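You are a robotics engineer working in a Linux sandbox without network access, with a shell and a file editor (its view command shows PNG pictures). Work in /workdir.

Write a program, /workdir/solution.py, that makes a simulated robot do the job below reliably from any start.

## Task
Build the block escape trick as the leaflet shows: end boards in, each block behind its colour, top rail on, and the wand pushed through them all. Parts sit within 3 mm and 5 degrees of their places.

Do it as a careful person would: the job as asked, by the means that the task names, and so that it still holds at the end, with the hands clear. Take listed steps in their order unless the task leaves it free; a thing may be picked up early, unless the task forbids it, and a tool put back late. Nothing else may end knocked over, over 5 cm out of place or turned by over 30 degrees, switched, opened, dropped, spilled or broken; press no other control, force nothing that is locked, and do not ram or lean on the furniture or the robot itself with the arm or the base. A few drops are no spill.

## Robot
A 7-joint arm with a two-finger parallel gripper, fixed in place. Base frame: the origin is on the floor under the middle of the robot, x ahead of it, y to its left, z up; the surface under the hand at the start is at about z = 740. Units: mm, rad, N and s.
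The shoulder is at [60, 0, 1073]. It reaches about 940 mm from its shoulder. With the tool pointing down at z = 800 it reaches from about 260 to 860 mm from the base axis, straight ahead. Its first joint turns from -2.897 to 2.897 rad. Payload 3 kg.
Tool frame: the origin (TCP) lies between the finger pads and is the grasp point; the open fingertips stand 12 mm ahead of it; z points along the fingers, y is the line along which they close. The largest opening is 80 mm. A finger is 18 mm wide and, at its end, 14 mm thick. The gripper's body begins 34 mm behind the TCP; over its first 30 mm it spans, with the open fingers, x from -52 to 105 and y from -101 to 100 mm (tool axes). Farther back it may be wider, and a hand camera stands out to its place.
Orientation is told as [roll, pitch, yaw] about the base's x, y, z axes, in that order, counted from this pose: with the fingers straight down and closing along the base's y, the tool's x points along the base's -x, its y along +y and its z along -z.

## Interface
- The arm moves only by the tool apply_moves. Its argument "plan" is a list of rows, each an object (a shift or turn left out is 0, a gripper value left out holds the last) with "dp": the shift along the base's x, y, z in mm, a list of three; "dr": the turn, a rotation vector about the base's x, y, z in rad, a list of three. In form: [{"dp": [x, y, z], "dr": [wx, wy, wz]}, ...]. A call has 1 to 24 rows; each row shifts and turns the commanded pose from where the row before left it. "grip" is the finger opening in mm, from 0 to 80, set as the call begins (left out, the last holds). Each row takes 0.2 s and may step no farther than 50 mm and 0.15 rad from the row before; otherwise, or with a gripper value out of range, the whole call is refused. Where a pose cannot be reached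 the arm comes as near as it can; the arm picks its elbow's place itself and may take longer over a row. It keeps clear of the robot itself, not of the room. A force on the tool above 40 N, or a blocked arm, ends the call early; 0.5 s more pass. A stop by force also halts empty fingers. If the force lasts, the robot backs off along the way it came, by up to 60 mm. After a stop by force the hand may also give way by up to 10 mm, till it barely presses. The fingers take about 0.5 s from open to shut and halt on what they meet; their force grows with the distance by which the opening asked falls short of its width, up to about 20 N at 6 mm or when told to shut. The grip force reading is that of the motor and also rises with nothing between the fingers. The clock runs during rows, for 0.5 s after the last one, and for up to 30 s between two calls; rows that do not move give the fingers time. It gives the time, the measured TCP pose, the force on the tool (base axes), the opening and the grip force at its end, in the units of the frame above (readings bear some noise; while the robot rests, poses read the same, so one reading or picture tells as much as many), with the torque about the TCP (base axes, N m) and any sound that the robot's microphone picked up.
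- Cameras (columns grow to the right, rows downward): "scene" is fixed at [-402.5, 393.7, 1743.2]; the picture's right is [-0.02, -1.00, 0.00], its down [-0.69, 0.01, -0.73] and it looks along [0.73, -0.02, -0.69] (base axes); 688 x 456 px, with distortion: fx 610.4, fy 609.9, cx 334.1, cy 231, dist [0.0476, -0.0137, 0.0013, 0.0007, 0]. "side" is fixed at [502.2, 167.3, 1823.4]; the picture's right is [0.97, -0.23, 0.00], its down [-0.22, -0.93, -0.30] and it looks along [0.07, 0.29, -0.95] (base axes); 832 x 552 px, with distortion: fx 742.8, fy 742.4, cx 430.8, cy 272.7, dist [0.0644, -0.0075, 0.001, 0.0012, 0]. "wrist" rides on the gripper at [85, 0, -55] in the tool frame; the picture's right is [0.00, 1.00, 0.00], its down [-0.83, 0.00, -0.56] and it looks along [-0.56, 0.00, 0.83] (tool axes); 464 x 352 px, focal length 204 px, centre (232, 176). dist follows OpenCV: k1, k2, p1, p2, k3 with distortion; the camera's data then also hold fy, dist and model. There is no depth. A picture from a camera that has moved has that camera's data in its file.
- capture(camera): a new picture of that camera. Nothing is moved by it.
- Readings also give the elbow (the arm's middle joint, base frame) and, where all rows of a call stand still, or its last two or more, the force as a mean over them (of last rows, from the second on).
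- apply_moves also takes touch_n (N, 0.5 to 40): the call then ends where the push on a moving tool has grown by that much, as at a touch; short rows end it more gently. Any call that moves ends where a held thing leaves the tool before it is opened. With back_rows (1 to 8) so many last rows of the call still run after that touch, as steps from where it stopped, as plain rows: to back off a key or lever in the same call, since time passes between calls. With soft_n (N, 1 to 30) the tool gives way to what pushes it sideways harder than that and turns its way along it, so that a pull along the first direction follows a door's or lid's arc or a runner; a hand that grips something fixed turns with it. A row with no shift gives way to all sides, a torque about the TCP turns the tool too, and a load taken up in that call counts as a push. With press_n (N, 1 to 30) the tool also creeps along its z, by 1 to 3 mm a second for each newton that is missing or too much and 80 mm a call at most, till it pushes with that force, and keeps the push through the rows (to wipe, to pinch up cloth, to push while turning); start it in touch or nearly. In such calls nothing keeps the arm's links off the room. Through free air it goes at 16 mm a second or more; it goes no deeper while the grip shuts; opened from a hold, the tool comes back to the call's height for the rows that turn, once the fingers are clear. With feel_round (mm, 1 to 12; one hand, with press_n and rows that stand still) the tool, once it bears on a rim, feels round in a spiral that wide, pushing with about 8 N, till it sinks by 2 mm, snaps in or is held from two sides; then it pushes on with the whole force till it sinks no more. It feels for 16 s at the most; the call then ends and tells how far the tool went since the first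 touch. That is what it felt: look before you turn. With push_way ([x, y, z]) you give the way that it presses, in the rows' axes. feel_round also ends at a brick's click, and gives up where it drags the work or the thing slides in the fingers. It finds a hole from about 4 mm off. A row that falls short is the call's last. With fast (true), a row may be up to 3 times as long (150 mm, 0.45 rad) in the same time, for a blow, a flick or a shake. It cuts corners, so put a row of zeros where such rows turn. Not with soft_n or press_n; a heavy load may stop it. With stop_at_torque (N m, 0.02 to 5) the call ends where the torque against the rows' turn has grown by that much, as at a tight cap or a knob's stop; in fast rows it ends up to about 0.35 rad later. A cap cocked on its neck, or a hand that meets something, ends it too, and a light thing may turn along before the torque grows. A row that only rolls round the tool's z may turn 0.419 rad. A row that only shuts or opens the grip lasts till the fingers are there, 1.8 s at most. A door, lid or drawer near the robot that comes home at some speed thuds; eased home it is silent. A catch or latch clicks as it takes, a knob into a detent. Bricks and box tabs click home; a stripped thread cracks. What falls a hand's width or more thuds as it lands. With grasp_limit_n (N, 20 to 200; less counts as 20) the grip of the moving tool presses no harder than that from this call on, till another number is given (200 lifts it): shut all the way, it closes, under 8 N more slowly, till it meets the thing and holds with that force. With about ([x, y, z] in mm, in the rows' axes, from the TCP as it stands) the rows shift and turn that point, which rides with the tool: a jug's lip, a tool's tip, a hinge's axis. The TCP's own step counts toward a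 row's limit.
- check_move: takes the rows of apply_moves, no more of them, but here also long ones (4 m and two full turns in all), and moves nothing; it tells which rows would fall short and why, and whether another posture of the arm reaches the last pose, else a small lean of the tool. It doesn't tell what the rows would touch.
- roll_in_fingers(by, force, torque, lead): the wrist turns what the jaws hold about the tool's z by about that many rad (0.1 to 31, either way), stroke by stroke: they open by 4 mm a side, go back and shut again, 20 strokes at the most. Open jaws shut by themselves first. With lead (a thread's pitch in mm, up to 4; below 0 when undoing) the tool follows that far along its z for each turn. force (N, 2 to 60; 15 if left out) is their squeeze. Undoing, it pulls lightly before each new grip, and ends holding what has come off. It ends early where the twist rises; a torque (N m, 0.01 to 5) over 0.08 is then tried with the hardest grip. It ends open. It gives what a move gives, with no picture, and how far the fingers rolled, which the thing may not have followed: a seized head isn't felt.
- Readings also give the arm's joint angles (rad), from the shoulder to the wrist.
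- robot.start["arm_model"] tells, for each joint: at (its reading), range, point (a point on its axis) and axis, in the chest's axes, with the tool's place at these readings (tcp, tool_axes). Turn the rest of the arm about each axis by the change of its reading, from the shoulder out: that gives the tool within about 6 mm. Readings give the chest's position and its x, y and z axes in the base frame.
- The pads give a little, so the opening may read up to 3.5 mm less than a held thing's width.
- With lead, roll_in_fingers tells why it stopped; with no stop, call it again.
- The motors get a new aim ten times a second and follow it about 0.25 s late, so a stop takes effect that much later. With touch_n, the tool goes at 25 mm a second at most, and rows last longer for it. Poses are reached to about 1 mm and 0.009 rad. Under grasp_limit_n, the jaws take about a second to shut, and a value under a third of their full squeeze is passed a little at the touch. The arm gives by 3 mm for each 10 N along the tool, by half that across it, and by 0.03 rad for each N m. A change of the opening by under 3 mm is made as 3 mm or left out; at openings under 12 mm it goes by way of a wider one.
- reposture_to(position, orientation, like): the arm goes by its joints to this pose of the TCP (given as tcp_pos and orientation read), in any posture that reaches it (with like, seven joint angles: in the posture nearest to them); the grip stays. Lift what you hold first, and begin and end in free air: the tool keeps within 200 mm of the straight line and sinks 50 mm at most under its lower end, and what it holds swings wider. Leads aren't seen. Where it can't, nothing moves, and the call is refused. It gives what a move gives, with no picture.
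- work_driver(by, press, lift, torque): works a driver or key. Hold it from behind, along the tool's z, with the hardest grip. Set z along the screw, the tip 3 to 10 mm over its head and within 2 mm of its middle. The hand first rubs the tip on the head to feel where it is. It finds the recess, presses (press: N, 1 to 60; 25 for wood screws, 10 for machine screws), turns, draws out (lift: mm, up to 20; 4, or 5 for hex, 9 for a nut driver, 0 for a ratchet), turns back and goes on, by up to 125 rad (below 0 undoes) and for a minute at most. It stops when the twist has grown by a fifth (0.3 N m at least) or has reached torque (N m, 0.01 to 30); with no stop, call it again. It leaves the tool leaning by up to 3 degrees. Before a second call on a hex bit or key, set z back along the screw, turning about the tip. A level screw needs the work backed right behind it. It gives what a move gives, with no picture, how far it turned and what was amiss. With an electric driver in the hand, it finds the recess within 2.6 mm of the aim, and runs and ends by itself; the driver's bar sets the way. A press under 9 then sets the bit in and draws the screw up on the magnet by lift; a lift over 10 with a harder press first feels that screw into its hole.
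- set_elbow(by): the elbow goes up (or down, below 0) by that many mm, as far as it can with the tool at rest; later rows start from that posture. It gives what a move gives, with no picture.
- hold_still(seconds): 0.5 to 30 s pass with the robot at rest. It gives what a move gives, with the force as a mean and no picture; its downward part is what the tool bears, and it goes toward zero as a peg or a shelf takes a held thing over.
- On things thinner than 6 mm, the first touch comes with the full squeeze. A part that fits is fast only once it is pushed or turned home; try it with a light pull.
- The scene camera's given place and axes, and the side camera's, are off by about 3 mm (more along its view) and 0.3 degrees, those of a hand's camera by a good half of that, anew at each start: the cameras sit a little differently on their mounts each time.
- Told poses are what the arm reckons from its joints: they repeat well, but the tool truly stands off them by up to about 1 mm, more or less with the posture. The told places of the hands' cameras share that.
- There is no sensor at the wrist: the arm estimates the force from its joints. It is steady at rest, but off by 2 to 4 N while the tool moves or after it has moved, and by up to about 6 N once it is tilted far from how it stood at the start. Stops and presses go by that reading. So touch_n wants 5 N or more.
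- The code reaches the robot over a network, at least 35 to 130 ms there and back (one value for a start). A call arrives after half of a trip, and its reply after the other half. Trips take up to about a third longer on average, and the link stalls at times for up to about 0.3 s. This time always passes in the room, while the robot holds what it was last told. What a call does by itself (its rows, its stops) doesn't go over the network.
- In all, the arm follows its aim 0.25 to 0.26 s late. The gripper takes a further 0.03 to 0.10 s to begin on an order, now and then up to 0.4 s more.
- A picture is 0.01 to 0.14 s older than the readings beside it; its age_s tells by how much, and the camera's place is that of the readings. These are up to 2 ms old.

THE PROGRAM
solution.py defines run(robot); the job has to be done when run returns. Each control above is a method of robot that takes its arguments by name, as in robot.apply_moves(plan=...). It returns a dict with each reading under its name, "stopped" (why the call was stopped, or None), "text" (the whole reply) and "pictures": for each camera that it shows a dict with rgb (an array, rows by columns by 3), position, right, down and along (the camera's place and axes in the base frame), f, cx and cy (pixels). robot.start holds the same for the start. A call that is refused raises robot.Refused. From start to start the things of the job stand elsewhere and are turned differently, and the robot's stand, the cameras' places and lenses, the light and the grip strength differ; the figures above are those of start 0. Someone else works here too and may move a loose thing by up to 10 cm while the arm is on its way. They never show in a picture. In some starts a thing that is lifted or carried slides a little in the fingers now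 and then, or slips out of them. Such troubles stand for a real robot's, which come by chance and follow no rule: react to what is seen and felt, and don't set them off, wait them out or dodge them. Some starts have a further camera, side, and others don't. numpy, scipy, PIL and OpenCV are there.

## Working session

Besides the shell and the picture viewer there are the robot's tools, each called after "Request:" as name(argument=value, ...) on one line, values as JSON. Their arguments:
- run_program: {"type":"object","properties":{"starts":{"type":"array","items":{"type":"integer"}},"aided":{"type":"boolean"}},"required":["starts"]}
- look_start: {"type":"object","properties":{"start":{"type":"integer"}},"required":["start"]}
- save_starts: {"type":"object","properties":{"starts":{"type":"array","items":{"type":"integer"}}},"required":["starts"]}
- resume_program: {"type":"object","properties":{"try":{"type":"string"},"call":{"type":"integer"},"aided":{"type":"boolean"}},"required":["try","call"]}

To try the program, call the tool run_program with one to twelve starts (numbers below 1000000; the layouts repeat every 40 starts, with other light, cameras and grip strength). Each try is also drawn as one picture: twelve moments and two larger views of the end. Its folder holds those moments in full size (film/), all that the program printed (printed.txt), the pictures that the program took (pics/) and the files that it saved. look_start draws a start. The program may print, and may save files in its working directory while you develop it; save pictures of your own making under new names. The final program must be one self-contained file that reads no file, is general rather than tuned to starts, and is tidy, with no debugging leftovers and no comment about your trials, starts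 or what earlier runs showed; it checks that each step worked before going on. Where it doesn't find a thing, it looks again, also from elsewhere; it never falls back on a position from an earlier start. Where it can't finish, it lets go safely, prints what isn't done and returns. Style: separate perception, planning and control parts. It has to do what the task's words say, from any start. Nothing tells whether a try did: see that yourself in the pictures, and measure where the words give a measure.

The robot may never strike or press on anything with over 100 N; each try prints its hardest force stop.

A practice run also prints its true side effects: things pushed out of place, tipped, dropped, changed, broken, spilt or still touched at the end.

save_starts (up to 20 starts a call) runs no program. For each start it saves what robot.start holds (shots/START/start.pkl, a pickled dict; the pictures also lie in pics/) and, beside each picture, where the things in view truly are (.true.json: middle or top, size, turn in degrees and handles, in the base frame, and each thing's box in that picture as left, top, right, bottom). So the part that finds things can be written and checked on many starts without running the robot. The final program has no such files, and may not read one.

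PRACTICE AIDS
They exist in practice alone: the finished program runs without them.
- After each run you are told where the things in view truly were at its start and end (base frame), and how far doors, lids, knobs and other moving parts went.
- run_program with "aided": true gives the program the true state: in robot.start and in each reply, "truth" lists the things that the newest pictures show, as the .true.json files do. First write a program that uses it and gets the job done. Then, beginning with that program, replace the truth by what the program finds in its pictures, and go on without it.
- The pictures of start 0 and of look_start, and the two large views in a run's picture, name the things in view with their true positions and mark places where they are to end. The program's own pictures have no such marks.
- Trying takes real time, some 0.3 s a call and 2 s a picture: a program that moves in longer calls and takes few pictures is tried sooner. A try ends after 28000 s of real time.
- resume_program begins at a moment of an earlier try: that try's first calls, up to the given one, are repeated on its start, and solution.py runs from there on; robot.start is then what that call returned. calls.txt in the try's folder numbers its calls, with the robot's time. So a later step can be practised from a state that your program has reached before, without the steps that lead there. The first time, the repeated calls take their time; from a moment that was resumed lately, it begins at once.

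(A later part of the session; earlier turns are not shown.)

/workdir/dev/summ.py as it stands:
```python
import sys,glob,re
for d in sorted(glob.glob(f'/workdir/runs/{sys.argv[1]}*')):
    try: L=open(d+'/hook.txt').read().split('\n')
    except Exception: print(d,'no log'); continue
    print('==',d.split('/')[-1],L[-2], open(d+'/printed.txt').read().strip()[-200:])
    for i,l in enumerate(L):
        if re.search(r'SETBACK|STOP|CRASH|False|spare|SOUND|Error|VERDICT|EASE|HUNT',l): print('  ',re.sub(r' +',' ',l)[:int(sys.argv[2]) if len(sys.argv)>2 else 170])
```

Request:
run_program(starts=[200,201,202,203,204,205,206,207,208,209,210,211], aided=true)

```text
start 200: the program ran to its end; ended at 488 s after 280 calls; force stops 0; side effects: none; picture: runs/037_start200/film.png
truly, at the start (base frame, mm): weighted plinth middle [506.0, 374.0, 755.0], turned -124.0 degrees; green block middle [420.0, 612.0, 762.0], turned -54.0 degrees; red block middle [415.0, 520.0, 762.0], turned -43.0 degrees; yellow block middle [376.0, 662.0, 762.0], turned -133.0 degrees; purple block middle [328.0, 619.0, 762.0], turned -49.0 degrees; orange block middle [463.0, 562.0, 762.0], turned 41.0 degrees; blue block middle [372.0, 570.0, 762.0], turned 41.0 degrees; end board middle [444.0, 686.0, 774.0], turned -49.0 degrees; end board middle [497.0, 626.0, 774.0], turned -49.0 degrees; top rail middle [871.0, 320.0, 762.0], turned -45.0 degrees; black wand middle [836.0, 284.0, 762.0], turned -45.0 degrees; block tray middle [421.0, 613.0, 746.0], turned -49.0 degrees; red t-shirt middle [225.0, 828.0, 790.0], its own corners (two of the hem, then the upper outer ends) [[264.0, 728.0, 746.0], [254.0, 763.0, 745.0], [321.0, 787.0, 774.0], [311.0, 777.0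, 748.0]], the middle of its top edge [199.0, 884.0, 823.0], 12% lying open; washing basket middle [226.0, 834.0, 782.0], turned -135.0 degrees
truly, at the end (base frame, mm): weighted plinth middle [506.0, 375.0, 755.0], turned -124.0 degrees; green block middle [557.0, 450.0, 781.0], turned -124.0 degrees; red block middle [536.0, 420.0, 781.0], turned -124.0 degrees; yellow block middle [517.0, 390.0, 781.0], turned -124.0 degrees; purple block middle [497.0, 360.0, 781.0], turned 56.0 degrees; orange block middle [476.0, 330.0, 781.0], turned 56.0 degrees; blue block middle [456.0, 300.0, 781.0], turned 56.0 degrees; end board middle [572.0, 472.0, 786.0], turned -124.0 degrees; end board middle [441.0, 277.0, 786.0], turned -124.0 degrees; top rail middle [507.0, 375.0, 807.0], turned 56.0 degrees; black wand middle [506.0, 375.0, 780.0], turned 56.0 degrees; block escape leaflet middle [775.0, 633.0, 873.0], turned -45.0 degrees; block tray middle [421.0, 614.0, 746.0], turned -49.0 degrees; wand tray middle [856.0, 304.0, 751.0], turned -45.0 degrees

start 201: the program ran to its end; ended at 384 s after 214 calls; force stops 0; side effects: none; picture: runs/037_start201/film.png
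truly, at the start (base frame, mm): weighted plinth middle [539.0, -74.0, 755.0], turned 69.0 degrees; green block middle [608.0, 323.0, 762.0], turned -103.0 degrees; red block middle [535.0, 267.0, 762.0], turned -92.0 degrees; yellow block middle [618.0, 388.0, 762.0], turned 178.0 degrees; purple block middle [554.0, 397.0, 762.0], turned -98.0 degrees; orange block middle [599.0, 257.0, 762.0], turned -8.0 degrees; blue block middle [558.0, 317.0, 762.0], turned -91.0 degrees; end board middle [680.0, 353.0, 774.0], turned -98.0 degrees; end board middle [669.0, 273.0, 774.0], turned -98.0 degrees; top rail middle [742.0, -240.0, 762.0], turned -90.0 degrees; black wand middle [692.0, -240.0, 762.0], turned -90.0 degrees; block tray middle [610.0, 322.0, 746.0], turned -98.0 degrees
truly, at the end (base frame, mm): weighted plinth middle [539.0, -74.0, 755.0], turned 69.0 degrees; green block middle [506.0, -158.0, 781.0], turned -112.0 degrees; red block middle [519.0, -125.0, 781.0], turned -111.0 degrees; yellow block middle [533.0, -91.0, 781.0], turned 68.0 degrees; purple block middle [546.0, -57.0, 781.0], turned -111.0 degrees; orange block middle [560.0, -24.0, 781.0], turned -111.0 degrees; blue block middle [572.0, 10.0, 781.0], turned -111.0 degrees; end board middle [583.0, 35.0, 786.0], turned -111.0 degrees; end board middle [496.0, -183.0, 786.0], turned -111.0 degrees; top rail middle [539.0, -74.0, 807.0], turned -112.0 degrees; black wand middle [539.0, -74.0, 780.0], turned -112.0 degrees; block tray middle [610.0, 322.0, 746.0], turned -98.0 degrees; block escape leaflet middle [899.0, 113.0, 873.0], turned -89.0 degrees; wand tray middle [720.0, -240.0, 751.0], turned -90.0 degrees

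start 202: the program ran to its end; ended at 506 s after 280 calls; force stops 0; side effects: none; picture: runs/037_start202/film.png
truly, at the start (base frame, mm): weighted plinth middle [518.0, -148.0, 755.0], turned -100.0 degrees; green block middle [638.0, 208.0, 762.0], turned -32.0 degrees; red block middle [547.0, 155.0, 762.0], turned -92.0 degrees; yellow block middle [628.0, 277.0, 762.0], turned 178.0 degrees; purple block middle [565.0, 285.0, 762.0], turned -98.0 degrees; orange block middle [611.0, 146.0, 762.0], turned -8.0 degrees; blue block middle [546.0, 230.0, 762.0], turned 84.0 degrees; end board middle [691.0, 242.0, 774.0], turned -98.0 degrees; end board middle [681.0, 163.0, 774.0], turned -98.0 degrees; top rail middle [740.0, -315.0, 762.0], turned -92.0 degrees; black wand middle [690.0, -313.0, 762.0], turned -92.0 degrees; block tray middle [622.0, 211.0, 746.0], turned -98.0 degrees
truly, at the end (base frame, mm): weighted plinth middle [518.0, -148.0, 755.0], turned -100.0 degrees; green block middle [535.0, -59.0, 781.0], turned -100.0 degrees; red block middle [528.0, -94.0, 781.0], turned -100.0 degrees; yellow block middle [521.0, -130.0, 781.0], turned 80.0 degrees; purple block middle [515.0, -165.0, 781.0], turned -101.0 degrees; orange block middle [508.0, -201.0, 781.0], turned -101.0 degrees; blue block middle [501.0, -236.0, 781.0], turned 80.0 degrees; end board middle [539.0, -32.0, 786.0], turned -100.0 degrees; end board middle [496.0, -263.0, 786.0], turned -100.0 degrees; top rail middle [518.0, -147.0, 807.0], turned -101.0 degrees; black wand middle [518.0, -148.0, 780.0], turned -101.0 degrees; block tray middle [622.0, 211.0, 746.0], turned -98.0 degrees; block escape leaflet middle [895.0, -20.0,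 873.0], turned -90.0 degrees; wand tray middle [718.0, -314.0, 751.0], turned -92.0 degrees

start 203: the program ran to its end; ended at 376 s after 213 calls; force stops 0; side effects: none; picture: runs/037_start203/film.png
truly, at the start (base frame, mm): weighted plinth middle [523.0, 428.0, 755.0], turned 28.0 degrees; green block middle [344.0, 622.0, 762.0], turned -55.0 degrees; red block middle [336.0, 530.0, 762.0], turned -44.0 degrees; yellow block middle [301.0, 673.0, 762.0], turned -134.0 degrees; purple block middle [252.0, 632.0, 762.0], turned -50.0 degrees; orange block middle [386.0, 571.0, 762.0], turned 40.0 degrees; blue block middle [294.0, 581.0, 762.0], turned 40.0 degrees; end board middle [370.0, 695.0, 774.0], turned -50.0 degrees; end board middle [421.0, 634.0, 774.0], turned -50.0 degrees; top rail middle [800.0, 320.0, 762.0], turned -45.0 degrees; black wand middle [765.0, 284.0, 762.0], turned -45.0 degrees
truly, at the end (base frame, mm): weighted plinth middle [522.0, 427.0, 755.0], turned 28.0 degrees; green block middle [442.0, 384.0, 781.0], turned -152.0 degrees; red block middle [474.0, 401.0, 781.0], turned -152.0 degrees; yellow block middle [506.0, 418.0, 781.0], turned -151.0 degrees; purple block middle [538.0, 435.0, 781.0], turned -152.0 degrees; orange block middle [570.0, 452.0, 781.0], turned 28.0 degrees; blue block middle [602.0, 470.0, 781.0], turned 28.0 degrees; end board middle [418.0, 371.0, 786.0], turned -152.0 degrees; end board middle [625.0, 483.0, 786.0], turned 28.0 degrees; top rail middle [522.0, 427.0, 807.0], turned 28.0 degrees; black wand middle [523.0, 427.0, 780.0], turned 28.0 degrees; block escape leaflet middle [689.0, 649.0, 873.0], turned -47.0 degrees; wand tray middle [785.0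, 304.0, 751.0], turned -45.0 degrees; block tray middle [345.0, 623.0, 746.0], turned -50.0 degrees

start 204: the program ran to its end; ended at 360 s after 201 calls; force stops 0; side effects: none; picture: runs/037_start204/film.png
truly, at the start (base frame, mm): weighted plinth middle [384.0, 420.0, 755.0], turned 17.0 degrees; green block middle [274.0, 664.0, 762.0], turned -54.0 degrees; red block middle [269.0, 572.0, 762.0], turned -43.0 degrees; yellow block middle [231.0, 714.0, 762.0], turned -133.0 degrees; purple block middle [182.0, 672.0, 762.0], turned -49.0 degrees; orange block middle [318.0, 615.0, 762.0], turned 41.0 degrees; blue block middle [226.0, 622.0, 762.0], turned 41.0 degrees; end board middle [298.0, 738.0, 774.0], turned -49.0 degrees; end board middle [351.0, 678.0, 774.0], turned -49.0 degrees; top rail middle [758.0, 353.0, 762.0], turned -46.0 degrees; black wand middle [722.0, 318.0, 762.0], turned -46.0 degrees
truly, at the end (base frame, mm): weighted plinth middle [384.0, 420.0, 755.0], turned 17.0 degrees; green block middle [298.0, 394.0, 781.0], turned 17.0 degrees; red block middle [332.0, 405.0, 781.0], turned 17.0 degrees; yellow block middle [367.0, 415.0, 781.0], turned -163.0 degrees; purple block middle [401.0, 426.0, 781.0], turned -163.0 degrees; orange block middle [436.0, 436.0, 781.0], turned 17.0 degrees; blue block middle [470.0, 447.0, 781.0], turned 17.0 degrees; end board middle [271.0, 386.0, 786.0], turned 17.0 degrees; end board middle [496.0, 455.0, 786.0], turned -163.0 degrees; top rail middle [383.0, 420.0, 807.0], turned 17.0 degrees; black wand middle [382.0, 420.0, 780.0], turned 17.0 degrees; block escape leaflet middle [647.0, 689.0, 873.0], turned -45.0 degrees; wand tray middle [742.0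, 337.0, 751.0], turned -46.0 degrees; block tray middle [276.0, 666.0, 746.0], turned -49.0 degrees

start 205: the program ran to its end; ended at 373 s after 211 calls; force stops 0; side effects: none; picture: runs/037_start205/film.png
truly, at the start (base frame, mm): weighted plinth middle [539.0, 54.0, 755.0], turned 91.0 degrees; green block middle [630.0, 366.0, 762.0], turned 142.0 degrees; red block middle [571.0, 312.0, 762.0], turned -87.0 degrees; yellow block middle [641.0, 441.0, 762.0], turned -177.0 degrees; purple block middle [577.0, 444.0, 762.0], turned -93.0 degrees; orange block middle [635.0, 310.0, 762.0], turned -3.0 degrees; blue block middle [574.0, 378.0, 762.0], turned -3.0 degrees; end board middle [707.0, 413.0, 774.0], turned -93.0 degrees; end board middle [703.0, 333.0, 774.0], turned -93.0 degrees; top rail middle [745.0, -167.0, 762.0], turned -89.0 degrees; black wand middle [695.0, -168.0, 762.0], turned -89.0 degrees; wand tray middle [723.0, -168.0, 751.0], turned -89.0 degrees
truly, at the end (base frame, mm): weighted plinth middle [539.0, 54.0, 755.0], turned 91.0 degrees; green block middle [540.0, -36.0, 781.0], turned 91.0 degrees; red block middle [540.0, 1.0, 781.0], turned -89.0 degrees; yellow block middle [539.0, 37.0, 781.0], turned 91.0 degrees; purple block middle [539.0, 73.0, 781.0], turned -89.0 degrees; orange block middle [538.0, 108.0, 781.0], turned -88.0 degrees; blue block middle [538.0, 144.0, 781.0], turned -89.0 degrees; end board middle [537.0, 172.0, 786.0], turned -89.0 degrees; end board middle [540.0, -63.0, 786.0], turned -89.0 degrees; top rail middle [538.0, 54.0, 807.0], turned -89.0 degrees; black wand middle [539.0, 55.0, 780.0], turned -89.0 degrees; block tray middle [640.0, 375.0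, 746.0], turned -93.0 degrees; block escape leaflet middle [895.0, 130.0, 873.0], turned -90.0 degrees; wand tray middle [723.0, -168.0, 751.0], turned -89.0 degrees; red t-shirt middle [644.0, 626.0, 790.0], its own corners (two of the hem, then the upper outer ends) [[601.0, 528.0, 746.0], [619.0, 560.0, 745.0], [684.0, 530.0, 774.0], [669.0, 530.0, 748.0]], the middle of its top edge [666.0, 684.0, 823.0], 12% lying open

start 206: the program ran to its end; ended at 390 s after 207 calls; force stops 0; side effects: none; picture: runs/037_start206/film.png
truly, at the start (base frame, mm): weighted plinth middle [482.0, 355.0, 755.0], turned 153.0 degrees; green block middle [261.0, 710.0, 762.0], turned -41.0 degrees; red block middle [278.0, 619.0, 762.0], turned -30.0 degrees; yellow block middle [208.0, 748.0, 762.0], turned -120.0 degrees; purple block middle [171.0, 696.0, 762.0], turned -36.0 degrees; orange block middle [301.0, 668.0, 762.0], turned -28.0 degrees; blue block middle [224.0, 658.0, 762.0], turned 54.0 degrees; end board middle [268.0, 788.0, 774.0], turned -36.0 degrees; end board middle [333.0, 741.0, 774.0], turned -36.0 degrees; top rail middle [713.0, 406.0, 762.0], turned -44.0 degrees; black wand middle [678.0, 370.0, 762.0], turned -44.0 degrees
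truly, at the end (base frame, mm): weighted plinth middle [482.0, 355.0, 755.0], turned 153.0 degrees; green block middle [563.0, 314.0, 781.0], turned -27.0 degrees; red block middle [530.0, 330.0, 781.0], turned -27.0 degrees; yellow block middle [498.0, 347.0, 781.0], turned 152.0 degrees; purple block middle [466.0, 363.0, 781.0], turned -27.0 degrees; orange block middle [434.0, 380.0, 781.0], turned -28.0 degrees; blue block middle [402.0, 397.0, 781.0], turned -28.0 degrees; end board middle [378.0, 409.0, 786.0], turned -27.0 degrees; end board middle [587.0, 302.0, 786.0], turned -27.0 degrees; top rail middle [481.0, 356.0, 807.0], turned -27.0 degrees; black wand middle [482.0, 355.0, 780.0], turned 153.0 degrees; block tray middle [263.0, 712.0, 746.0], turned -36.0 degrees; wand tray middle [698.0, 390.0, 751.0], turned -44.0 degrees; block escape leaflet middle [611.0, 725.0, 873.0], turned -45.0 degrees

start 207: the program ran to its end; ended at 454 s after 256 calls; force stops 0; side effects: none; picture: runs/037_start207/film.png
truly, at the start (base frame, mm): weighted plinth middle [564.0, -173.0, 755.0], turned 82.0 degrees; green block middle [648.0, 218.0, 762.0], turned -95.0 degrees; red block middle [584.0, 152.0, 762.0], turned -84.0 degrees; yellow block middle [648.0, 284.0, 762.0], turned -174.0 degrees; purple block middle [584.0, 284.0, 762.0], turned -90.0 degrees; orange block middle [648.0, 152.0, 762.0], turned 0.0 degrees; blue block middle [566.0, 226.0, 762.0], turned 176.0 degrees; end board middle [715.0, 258.0, 774.0], turned -90.0 degrees; end board middle [715.0, 178.0, 774.0], turned -90.0 degrees; top rail middle [742.0, -340.0, 762.0], turned -90.0 degrees; black wand middle [692.0, -340.0, 762.0], turned -90.0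 degrees
truly, at the end (base frame, mm): weighted plinth middle [563.0, -173.0, 755.0], turned 82.0 degrees; green block middle [551.0, -262.0, 781.0], turned -98.0 degrees; red block middle [556.0, -226.0, 781.0], turned -98.0 degrees; yellow block middle [561.0, -191.0, 781.0], turned 82.0 degrees; purple block middle [565.0, -156.0, 781.0], turned -98.0 degrees; orange block middle [570.0, -119.0, 781.0], turned -98.0 degrees; blue block middle [575.0, -84.0, 781.0], turned 82.0 degrees; end board middle [579.0, -56.0, 786.0], turned -98.0 degrees; end board middle [548.0, -289.0, 786.0], turned -98.0 degrees; top rail middle [564.0, -173.0, 807.0], turned -98.0 degrees; black wand middle [563.0, -172.0, 780.0], turned -98.0 degrees; block tray middle [650.0, 218.0, 746.0], turned -90.0 degrees; block escape leaflet middle [896.0, 26.0, 873.0], turned -89.0 degrees; wand tray middle [720.0, -340.0, 751.0], turned -90.0 degrees

start 208: the program ran to its end; ended at 366 s after 210 calls; force stops 0; side effects: none; picture: runs/037_start208/film.png
truly, at the start (base frame, mm): weighted plinth middle [603.0, -119.0, 755.0], turned -164.0 degrees; green block middle [604.0, 166.0, 762.0], turned -99.0 degrees; red block middle [536.0, 104.0, 762.0], turned -88.0 degrees; yellow block middle [609.0, 232.0, 762.0], turned -178.0 degrees; purple block middle [545.0, 236.0, 762.0], turned -94.0 degrees; orange block middle [599.0, 100.0, 762.0], turned -4.0 degrees; blue block middle [555.0, 189.0, 762.0], turned 178.0 degrees; end board middle [674.0, 201.0, 774.0], turned -94.0 degrees; end board middle [668.0, 121.0, 774.0], turned -94.0 degrees; top rail middle [742.0, -390.0, 762.0], turned -90.0 degrees; black wand middle [692.0, -390.0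, 762.0], turned -90.0 degrees; red t-shirt middle [644.0, 426.0, 790.0], its own corners (two of the hem, then the upper outer ends) [[601.0, 328.0, 746.0], [619.0, 360.0, 745.0], [684.0, 330.0, 774.0], [669.0, 330.0, 748.0]], the middle of its top edge [666.0, 484.0, 823.0], 12% lying open; washing basket middle [650.0, 430.0, 782.0], turned 180.0 degrees; block tray middle [606.0, 166.0, 746.0], turned -94.0 degrees
truly, at the end (base frame, mm): weighted plinth middle [603.0, -119.0, 755.0], turned -165.0 degrees; green block middle [691.0, -95.0, 781.0], turned -165.0 degrees; red block middle [655.0, -105.0, 781.0], turned -165.0 degrees; yellow block middle [620.0, -114.0, 781.0], turned -165.0 degrees; purple block middle [586.0, -124.0, 781.0], turned -165.0 degrees; orange block middle [552.0, -134.0, 781.0], turned 15.0 degrees; blue block middle [517.0, -143.0, 781.0], turned -165.0 degrees; end board middle [491.0, -150.0, 786.0], turned -165.0 degrees; end board middle [716.0, -88.0, 786.0], turned -165.0 degrees; top rail middle [604.0, -120.0, 807.0], turned 16.0 degrees; black wand middle [603.0, -119.0, 780.0], turned 15.0 degrees; block escape leaflet middle [895.0, -70.0, 873.0], turned -90.0 degrees; block tray middle [606.0, 166.0, 746.0], turned -94.0 degrees; wand tray middle [720.0, -390.0, 751.0], turned -90.0 degrees

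start 209: the program ran to its end; ended at 412 s after 221 calls; force stops 0; side effects: none; picture: runs/037_start209/film.png
truly, at the start (base frame, mm): weighted plinth middle [444.0, 411.0, 755.0], turned -47.0 degrees; green block middle [219.0, 727.0, 762.0], turned -45.0 degrees; red block middle [228.0, 635.0, 762.0], turned -34.0 degrees; yellow block middle [169.0, 769.0, 762.0], turned -124.0 degrees; purple block middle [127.0, 720.0, 762.0], turned -40.0 degrees; orange block middle [266.0, 666.0, 762.0], turned 44.0 degrees; blue block middle [178.0, 678.0, 762.0], turned 50.0 degrees; end board middle [232.0, 804.0, 774.0], turned -40.0 degrees; end board middle [293.0, 752.0, 774.0], turned -40.0 degrees; top rail middle [699.0, 427.0, 762.0], turned -44.0 degrees; black wand middle [664.0, 391.0, 762.0], turned -44.0 degrees; wand tray middle [684.0, 411.0, 751.0], turned -44.0 degrees; block escape leaflet middle [589.0, 751.0, 873.0], turned -45.0 degrees
truly, at the end (base frame, mm): weighted plinth middle [444.0, 411.0, 755.0], turned -47.0 degrees; green block middle [382.0, 476.0, 781.0], turned -47.0 degrees; red block middle [407.0, 450.0, 781.0], turned -47.0 degrees; yellow block middle [432.0, 423.0, 781.0], turned 134.0 degrees; purple block middle [456.0, 398.0, 781.0], turned -47.0 degrees; orange block middle [481.0, 372.0, 781.0], turned -47.0 degrees; blue block middle [505.0, 346.0, 781.0], turned -47.0 degrees; end board middle [363.0, 496.0, 786.0], turned -47.0 degrees; end board middle [524.0, 326.0, 786.0], turned -47.0 degrees; top rail middle [444.0, 411.0, 807.0], turned -46.0 degrees; black wand middle [443.0, 412.0, 780.0], turned -46.0 degrees; block tray middle [220.0, 728.0, 746.0], turned -40.0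 degrees; block escape leaflet middle [589.0, 751.0, 873.0], turned -45.0 degrees; wand tray middle [684.0, 411.0, 751.0], turned -44.0 degrees

start 210: the program ran to its end; ended at 371 s after 206 calls; force stops 0; side effects: none; picture: runs/037_start210/film.png
truly, at the start (base frame, mm): weighted plinth middle [490.0, 527.0, 755.0], turned -160.0 degrees; green block middle [328.0, 698.0, 762.0], turned -52.0 degrees; red block middle [327.0, 606.0, 762.0], turned -41.0 degrees; yellow block middle [283.0, 746.0, 762.0], turned -131.0 degrees; purple block middle [237.0, 703.0, 762.0], turned -47.0 degrees; orange block middle [374.0, 650.0, 762.0], turned 43.0 degrees; blue block middle [282.0, 654.0, 762.0], turned 43.0 degrees; end board middle [350.0, 773.0, 774.0], turned -47.0 degrees; end board middle [405.0, 715.0, 774.0], turned -47.0 degrees; top rail middle [787.0, 397.0, 762.0], turned -47.0 degrees; black wand middle [751.0, 363.0, 762.0], turned -47.0 degrees
truly, at the end (base frame, mm): weighted plinth middle [490.0, 527.0, 755.0], turned -160.0 degrees; green block middle [574.0, 558.0, 781.0], turned 20.0 degrees; red block middle [541.0, 546.0, 781.0], turned 20.0 degrees; yellow block middle [507.0, 534.0, 781.0], turned -160.0 degrees; purple block middle [473.0, 521.0, 781.0], turned -160.0 degrees; orange block middle [440.0, 509.0, 781.0], turned 20.0 degrees; blue block middle [406.0, 497.0, 781.0], turned 20.0 degrees; end board middle [380.0, 487.0, 786.0], turned 20.0 degrees; end board middle [601.0, 568.0, 786.0], turned 20.0 degrees; top rail middle [491.0, 529.0, 807.0], turned 20.0 degrees; black wand middle [489.0, 527.0, 780.0], turned 20.0 degrees; block escape leaflet middle [693.0, 715.0, 873.0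], turned -45.0 degrees; wand tray middle [771.0, 382.0, 751.0], turned -47.0 degrees; block tray middle [330.0, 700.0, 746.0], turned -47.0 degrees

start 211: the program ran to its end; ended at 426 s after 227 calls; force stops 0; side effects: none; picture: runs/037_start211/film.png
truly, at the start (base frame, mm): weighted plinth middle [501.0, 457.0, 755.0], turned -39.0 degrees; green block middle [266.0, 758.0, 762.0], turned -31.0 degrees; red block middle [297.0, 671.0, 762.0], turned -20.0 degrees; yellow block middle [207.0, 787.0, 762.0], turned -110.0 degrees; purple block middle [180.0, 746.0, 762.0], turned 162.0 degrees; orange block middle [315.0, 743.0, 762.0], turned -113.0 degrees; blue block middle [238.0, 700.0, 762.0], turned 64.0 degrees; end board middle [260.0, 836.0, 774.0], turned -26.0 degrees; end board middle [332.0, 800.0, 774.0], turned -26.0 degrees; top rail middle [717.0, 468.0, 762.0], turned -45.0 degrees; black wand middle [682.0, 432.0, 762.0], turned -45.0 degrees
truly, at the end (base frame, mm): weighted plinth middle [501.0, 457.0, 755.0], turned -39.0 degrees; green block middle [431.0, 514.0, 781.0], turned -39.0 degrees; red block middle [459.0, 491.0, 781.0], turned -39.0 degrees; yellow block middle [487.0, 469.0, 781.0], turned 141.0 degrees; purple block middle [515.0, 446.0, 781.0], turned 141.0 degrees; orange block middle [543.0, 424.0, 781.0], turned 141.0 degrees; blue block middle [571.0, 401.0, 781.0], turned -39.0 degrees; end board middle [592.0, 384.0, 786.0], turned -39.0 degrees; end board middle [409.0, 531.0, 786.0], turned 141.0 degrees; top rail middle [500.0, 458.0, 807.0], turned -39.0 degrees; black wand middle [501.0, 458.0, 780.0], turned -39.0 degrees; block tray middle [267.0, 760.0, 746.0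], turned -26.0 degrees; block escape leaflet middle [606.0, 803.0, 873.0], turned -46.0 degrees; wand tray middle [701.0, 452.0, 751.0], turned -45.0 degrees
```

```bash
cd /workdir; python3 dev/summ.py 037 150 | grep -v "SOUND\|SETBACK in move\|EASE" | head -70
```

```text
== 037_start200 [487s c279 p61] cpu 75 
   [146s c75 p20] STOP stopped in row 5: the held thing left the tool; the commanded pose is now the measured one [] [439.1, 503.6, 865.6] [-1.6, -0.8, -
   [150s c78 p20] HUNT red block
   [256s c152 p36] STOP stopped in row 10: the held thing left the tool; the commanded pose is now the measured one [] [463.8, 438.2, 865.6] [-0.3, -1.0,
   [260s c155 p36] HUNT purple block
   [297s c173 p41] INSERT r483 tw64 p-0 ro-0 spare end [ 0.1 -0. 0. ] [ 0.2 0. -0.1] None [-1.2, -2.3, 4.7]
   [320s c187 p43] INSERT r454 tw39 p-35 ro-0 spare end [-0.3 0.1 0.1] [ 0.1 -0.3 0.1] touch [-1.0, 0.5, 0.4]
   [388s c225 p50] INSERT r654 tw-82 p0 ro13 spare end [-0.6 -0.1 -3.2] [ 0. -0.5 0.1] None [0.0, -0.9, -2.0]
   [487s c279 p61] VERDICT n 10 worst 1.1 purple block yaw 0 wand [ 0. -0. 0.]
== 037_start201 [382s c213 p49] cpu 54 
   [183s c94 p24] INSERT r541 tw127 p-0 ro0 spare end [-0.1 -0.2 -0.4] [ 0.2 -0.1 0.1] None [-0.8, -1.4, 5.8]
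   [382s c213 p49] VERDICT n 10 worst 2.0 end board yaw 1 wand [0. 0. 0.]
== 037_start202 [505s c279 p62] cpu 75 
   [200s c107 p26] STOP stopped in row 7: the held thing left the tool; the commanded pose is now the measured one [] [556.8, 46.3, 864.8] [0.6, -0.5, 0.
   [204s c110 p26] HUNT blue block
   [242s c128 p31] INSERT r383 tw44 p10 ro-0 spare end [-0.3 0.6 -0. ] [-0.1 -0.1 0.2] touch [0.4, 0.8, 0.2]
   [266s c142 p33] INSERT r381 tw98 p55 ro0 spare end [-0.4 -0.5 -1.4] [ 0. 0.1 -0.1] None [-0.3, -0.4, 9.2]
   [279s c151 p34] STOP stopped in row 3: the held thing left the tool; the commanded pose is now the measured one [] [435.6, 75.5, 807.5] [-0.3, 0.1, 0.
   [284s c155 p34] HUNT blue block
   [505s c279 p62] VERDICT n 10 worst 1.7 end board yaw 1 wand [-0. 0. 0.]
== 037_start203 [374s c212 p51] cpu 54 
   [118s c55 p17] track yellow block False [0. 0. 0.] [0. 0. 0.] q-51/-0.45 err [-27.2 -23.1 -0.8] 0.7 
   [118s c55 p17] SETBACK in approach : the yellow block is not where it was 
   [118s c55 p17] HUNT yellow block
   [374s c212 p51] VERDICT n 10 worst 1.1 end board yaw 1 wand [ 0.9 -0.5 0. ]
== 037_start204 [358s c200 p47] cpu 51 
   [358s c200 p47] VERDICT n 10 worst 2.0 black wand yaw 0 wand [-1.9 0.6 0. ]
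== 037_start205 [371s c210 p49] cpu 53 
   [371s c210 p49] VERDICT n 10 worst 1.2 end board yaw 1 wand [ 1. -0. 0.]
== 037_start206 [388s c206 p49] cpu 53 
   [264s c143 p34] track purple block False [ 0. 0. -0.] [-0. 0. 0.] q-13/-0.16 err [-0.3 0.7 0.6] -0.3 SEAT [ 0. 0. -0.] [-0. 0. 0.]
   [388s c206 p49] VERDICT n 10 worst 1.4 top rail yaw 1 wand [0. 0. 0.]
== 037_start207 [453s c255 p56] cpu 61 
   [231s c125 p29] STOP stopped in row 12: the held thing left the tool; the commanded pose is now the measured one [] [613.2, -34.4, 865.0] [1.0, -1.5, 
   [235s c128 p29] HUNT orange block
   [267s c146 p34] INSERT r420 tw-53 p-0 ro-0 spare end [ 0.2 -0.2 -0.1] [ 0.2 0.2 -0.4] touch [-0.5, -0.9, 2.8]
   [453s c255 p56] VERDICT n 10 worst 1.4 end board yaw 0 wand [1. 0.1 0. ]
== 037_start208 [364s c209 p49] cpu 51 
   [364s c209 p49] VERDICT n 10 worst 1.6 end board yaw 1 wand [0. 0. 0.]
== 037_start209 [410s c220 p51] cpu 54 
   [190s c96 p24] INSERT r536 tw178 p-1 ro-0 spare end [ 0.2 0.6 -0.1] [ 0.3 -0.1 -0.2] touch [0.1, 0.3, -0.1]
   [410s c220 p51] VERDICT n 10 worst 1.4 black wand yaw 1 wand [-1.4 -0. 0. ]
== 037_start210 [369s c205 p47] cpu 51 
   [369s c205 p47] VERDICT n 10 worst 2.2 top rail yaw 0 wand [ 0.9 -0.3 0. ]
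== 037_start211 [424s c226 p51] cpu 55 
   [116s c50 p15] INSERT r618 tw116 p35 ro0 spare end [-0. -0.3 -0.4] [ 0. -0. 0.2] None [0.4, 4.4, 1.1]
   [396s c213 p49] plinth False [ 0.3 -0.2 -0.3] [0. 0. 0.] q0.07 err [ 0.1 0.8 -0.4] 0.1
   [424s c226 p51] VERDICT n 10 worst 1.4 top rail yaw 0 wand [-0.6 0.8 0. ]
```

```bash
cd /workdir; ls; wc -l src/*; cat build.sh; ls runs | tail -5
```

```text
__pycache__
build.sh
dev
pics
runs
shots
solution.py
src
src_ctx10
src_ctx8
src_ctx9
start0
surveys
tabl.py
v
   186 src/10_geometry.py
   250 src/15_shapes.py
   358 src/20_perception.py
   322 src/25_scene.py
   494 src/30_planning.py
   555 src/40_control.py
  2165 total
#!/bin/bash
cd /workdir
python3 - "$@" <<'P'
import sys, glob
parts=[open(f).read().strip('\n') for f in sorted(glob.glob('src/*.py'))]
open('dev/sol.py','w').write('\n\n\n'.join(parts)+'\n')
parts+=[open(f).read().strip('\n') for f in sys.argv[1:]]
open('solution.py','w').write('\n\n\n'.join(parts)+'\n')
P
python3 -m py_compile solution.py
037_start207
037_start208
037_start209
037_start210
037_start211
```

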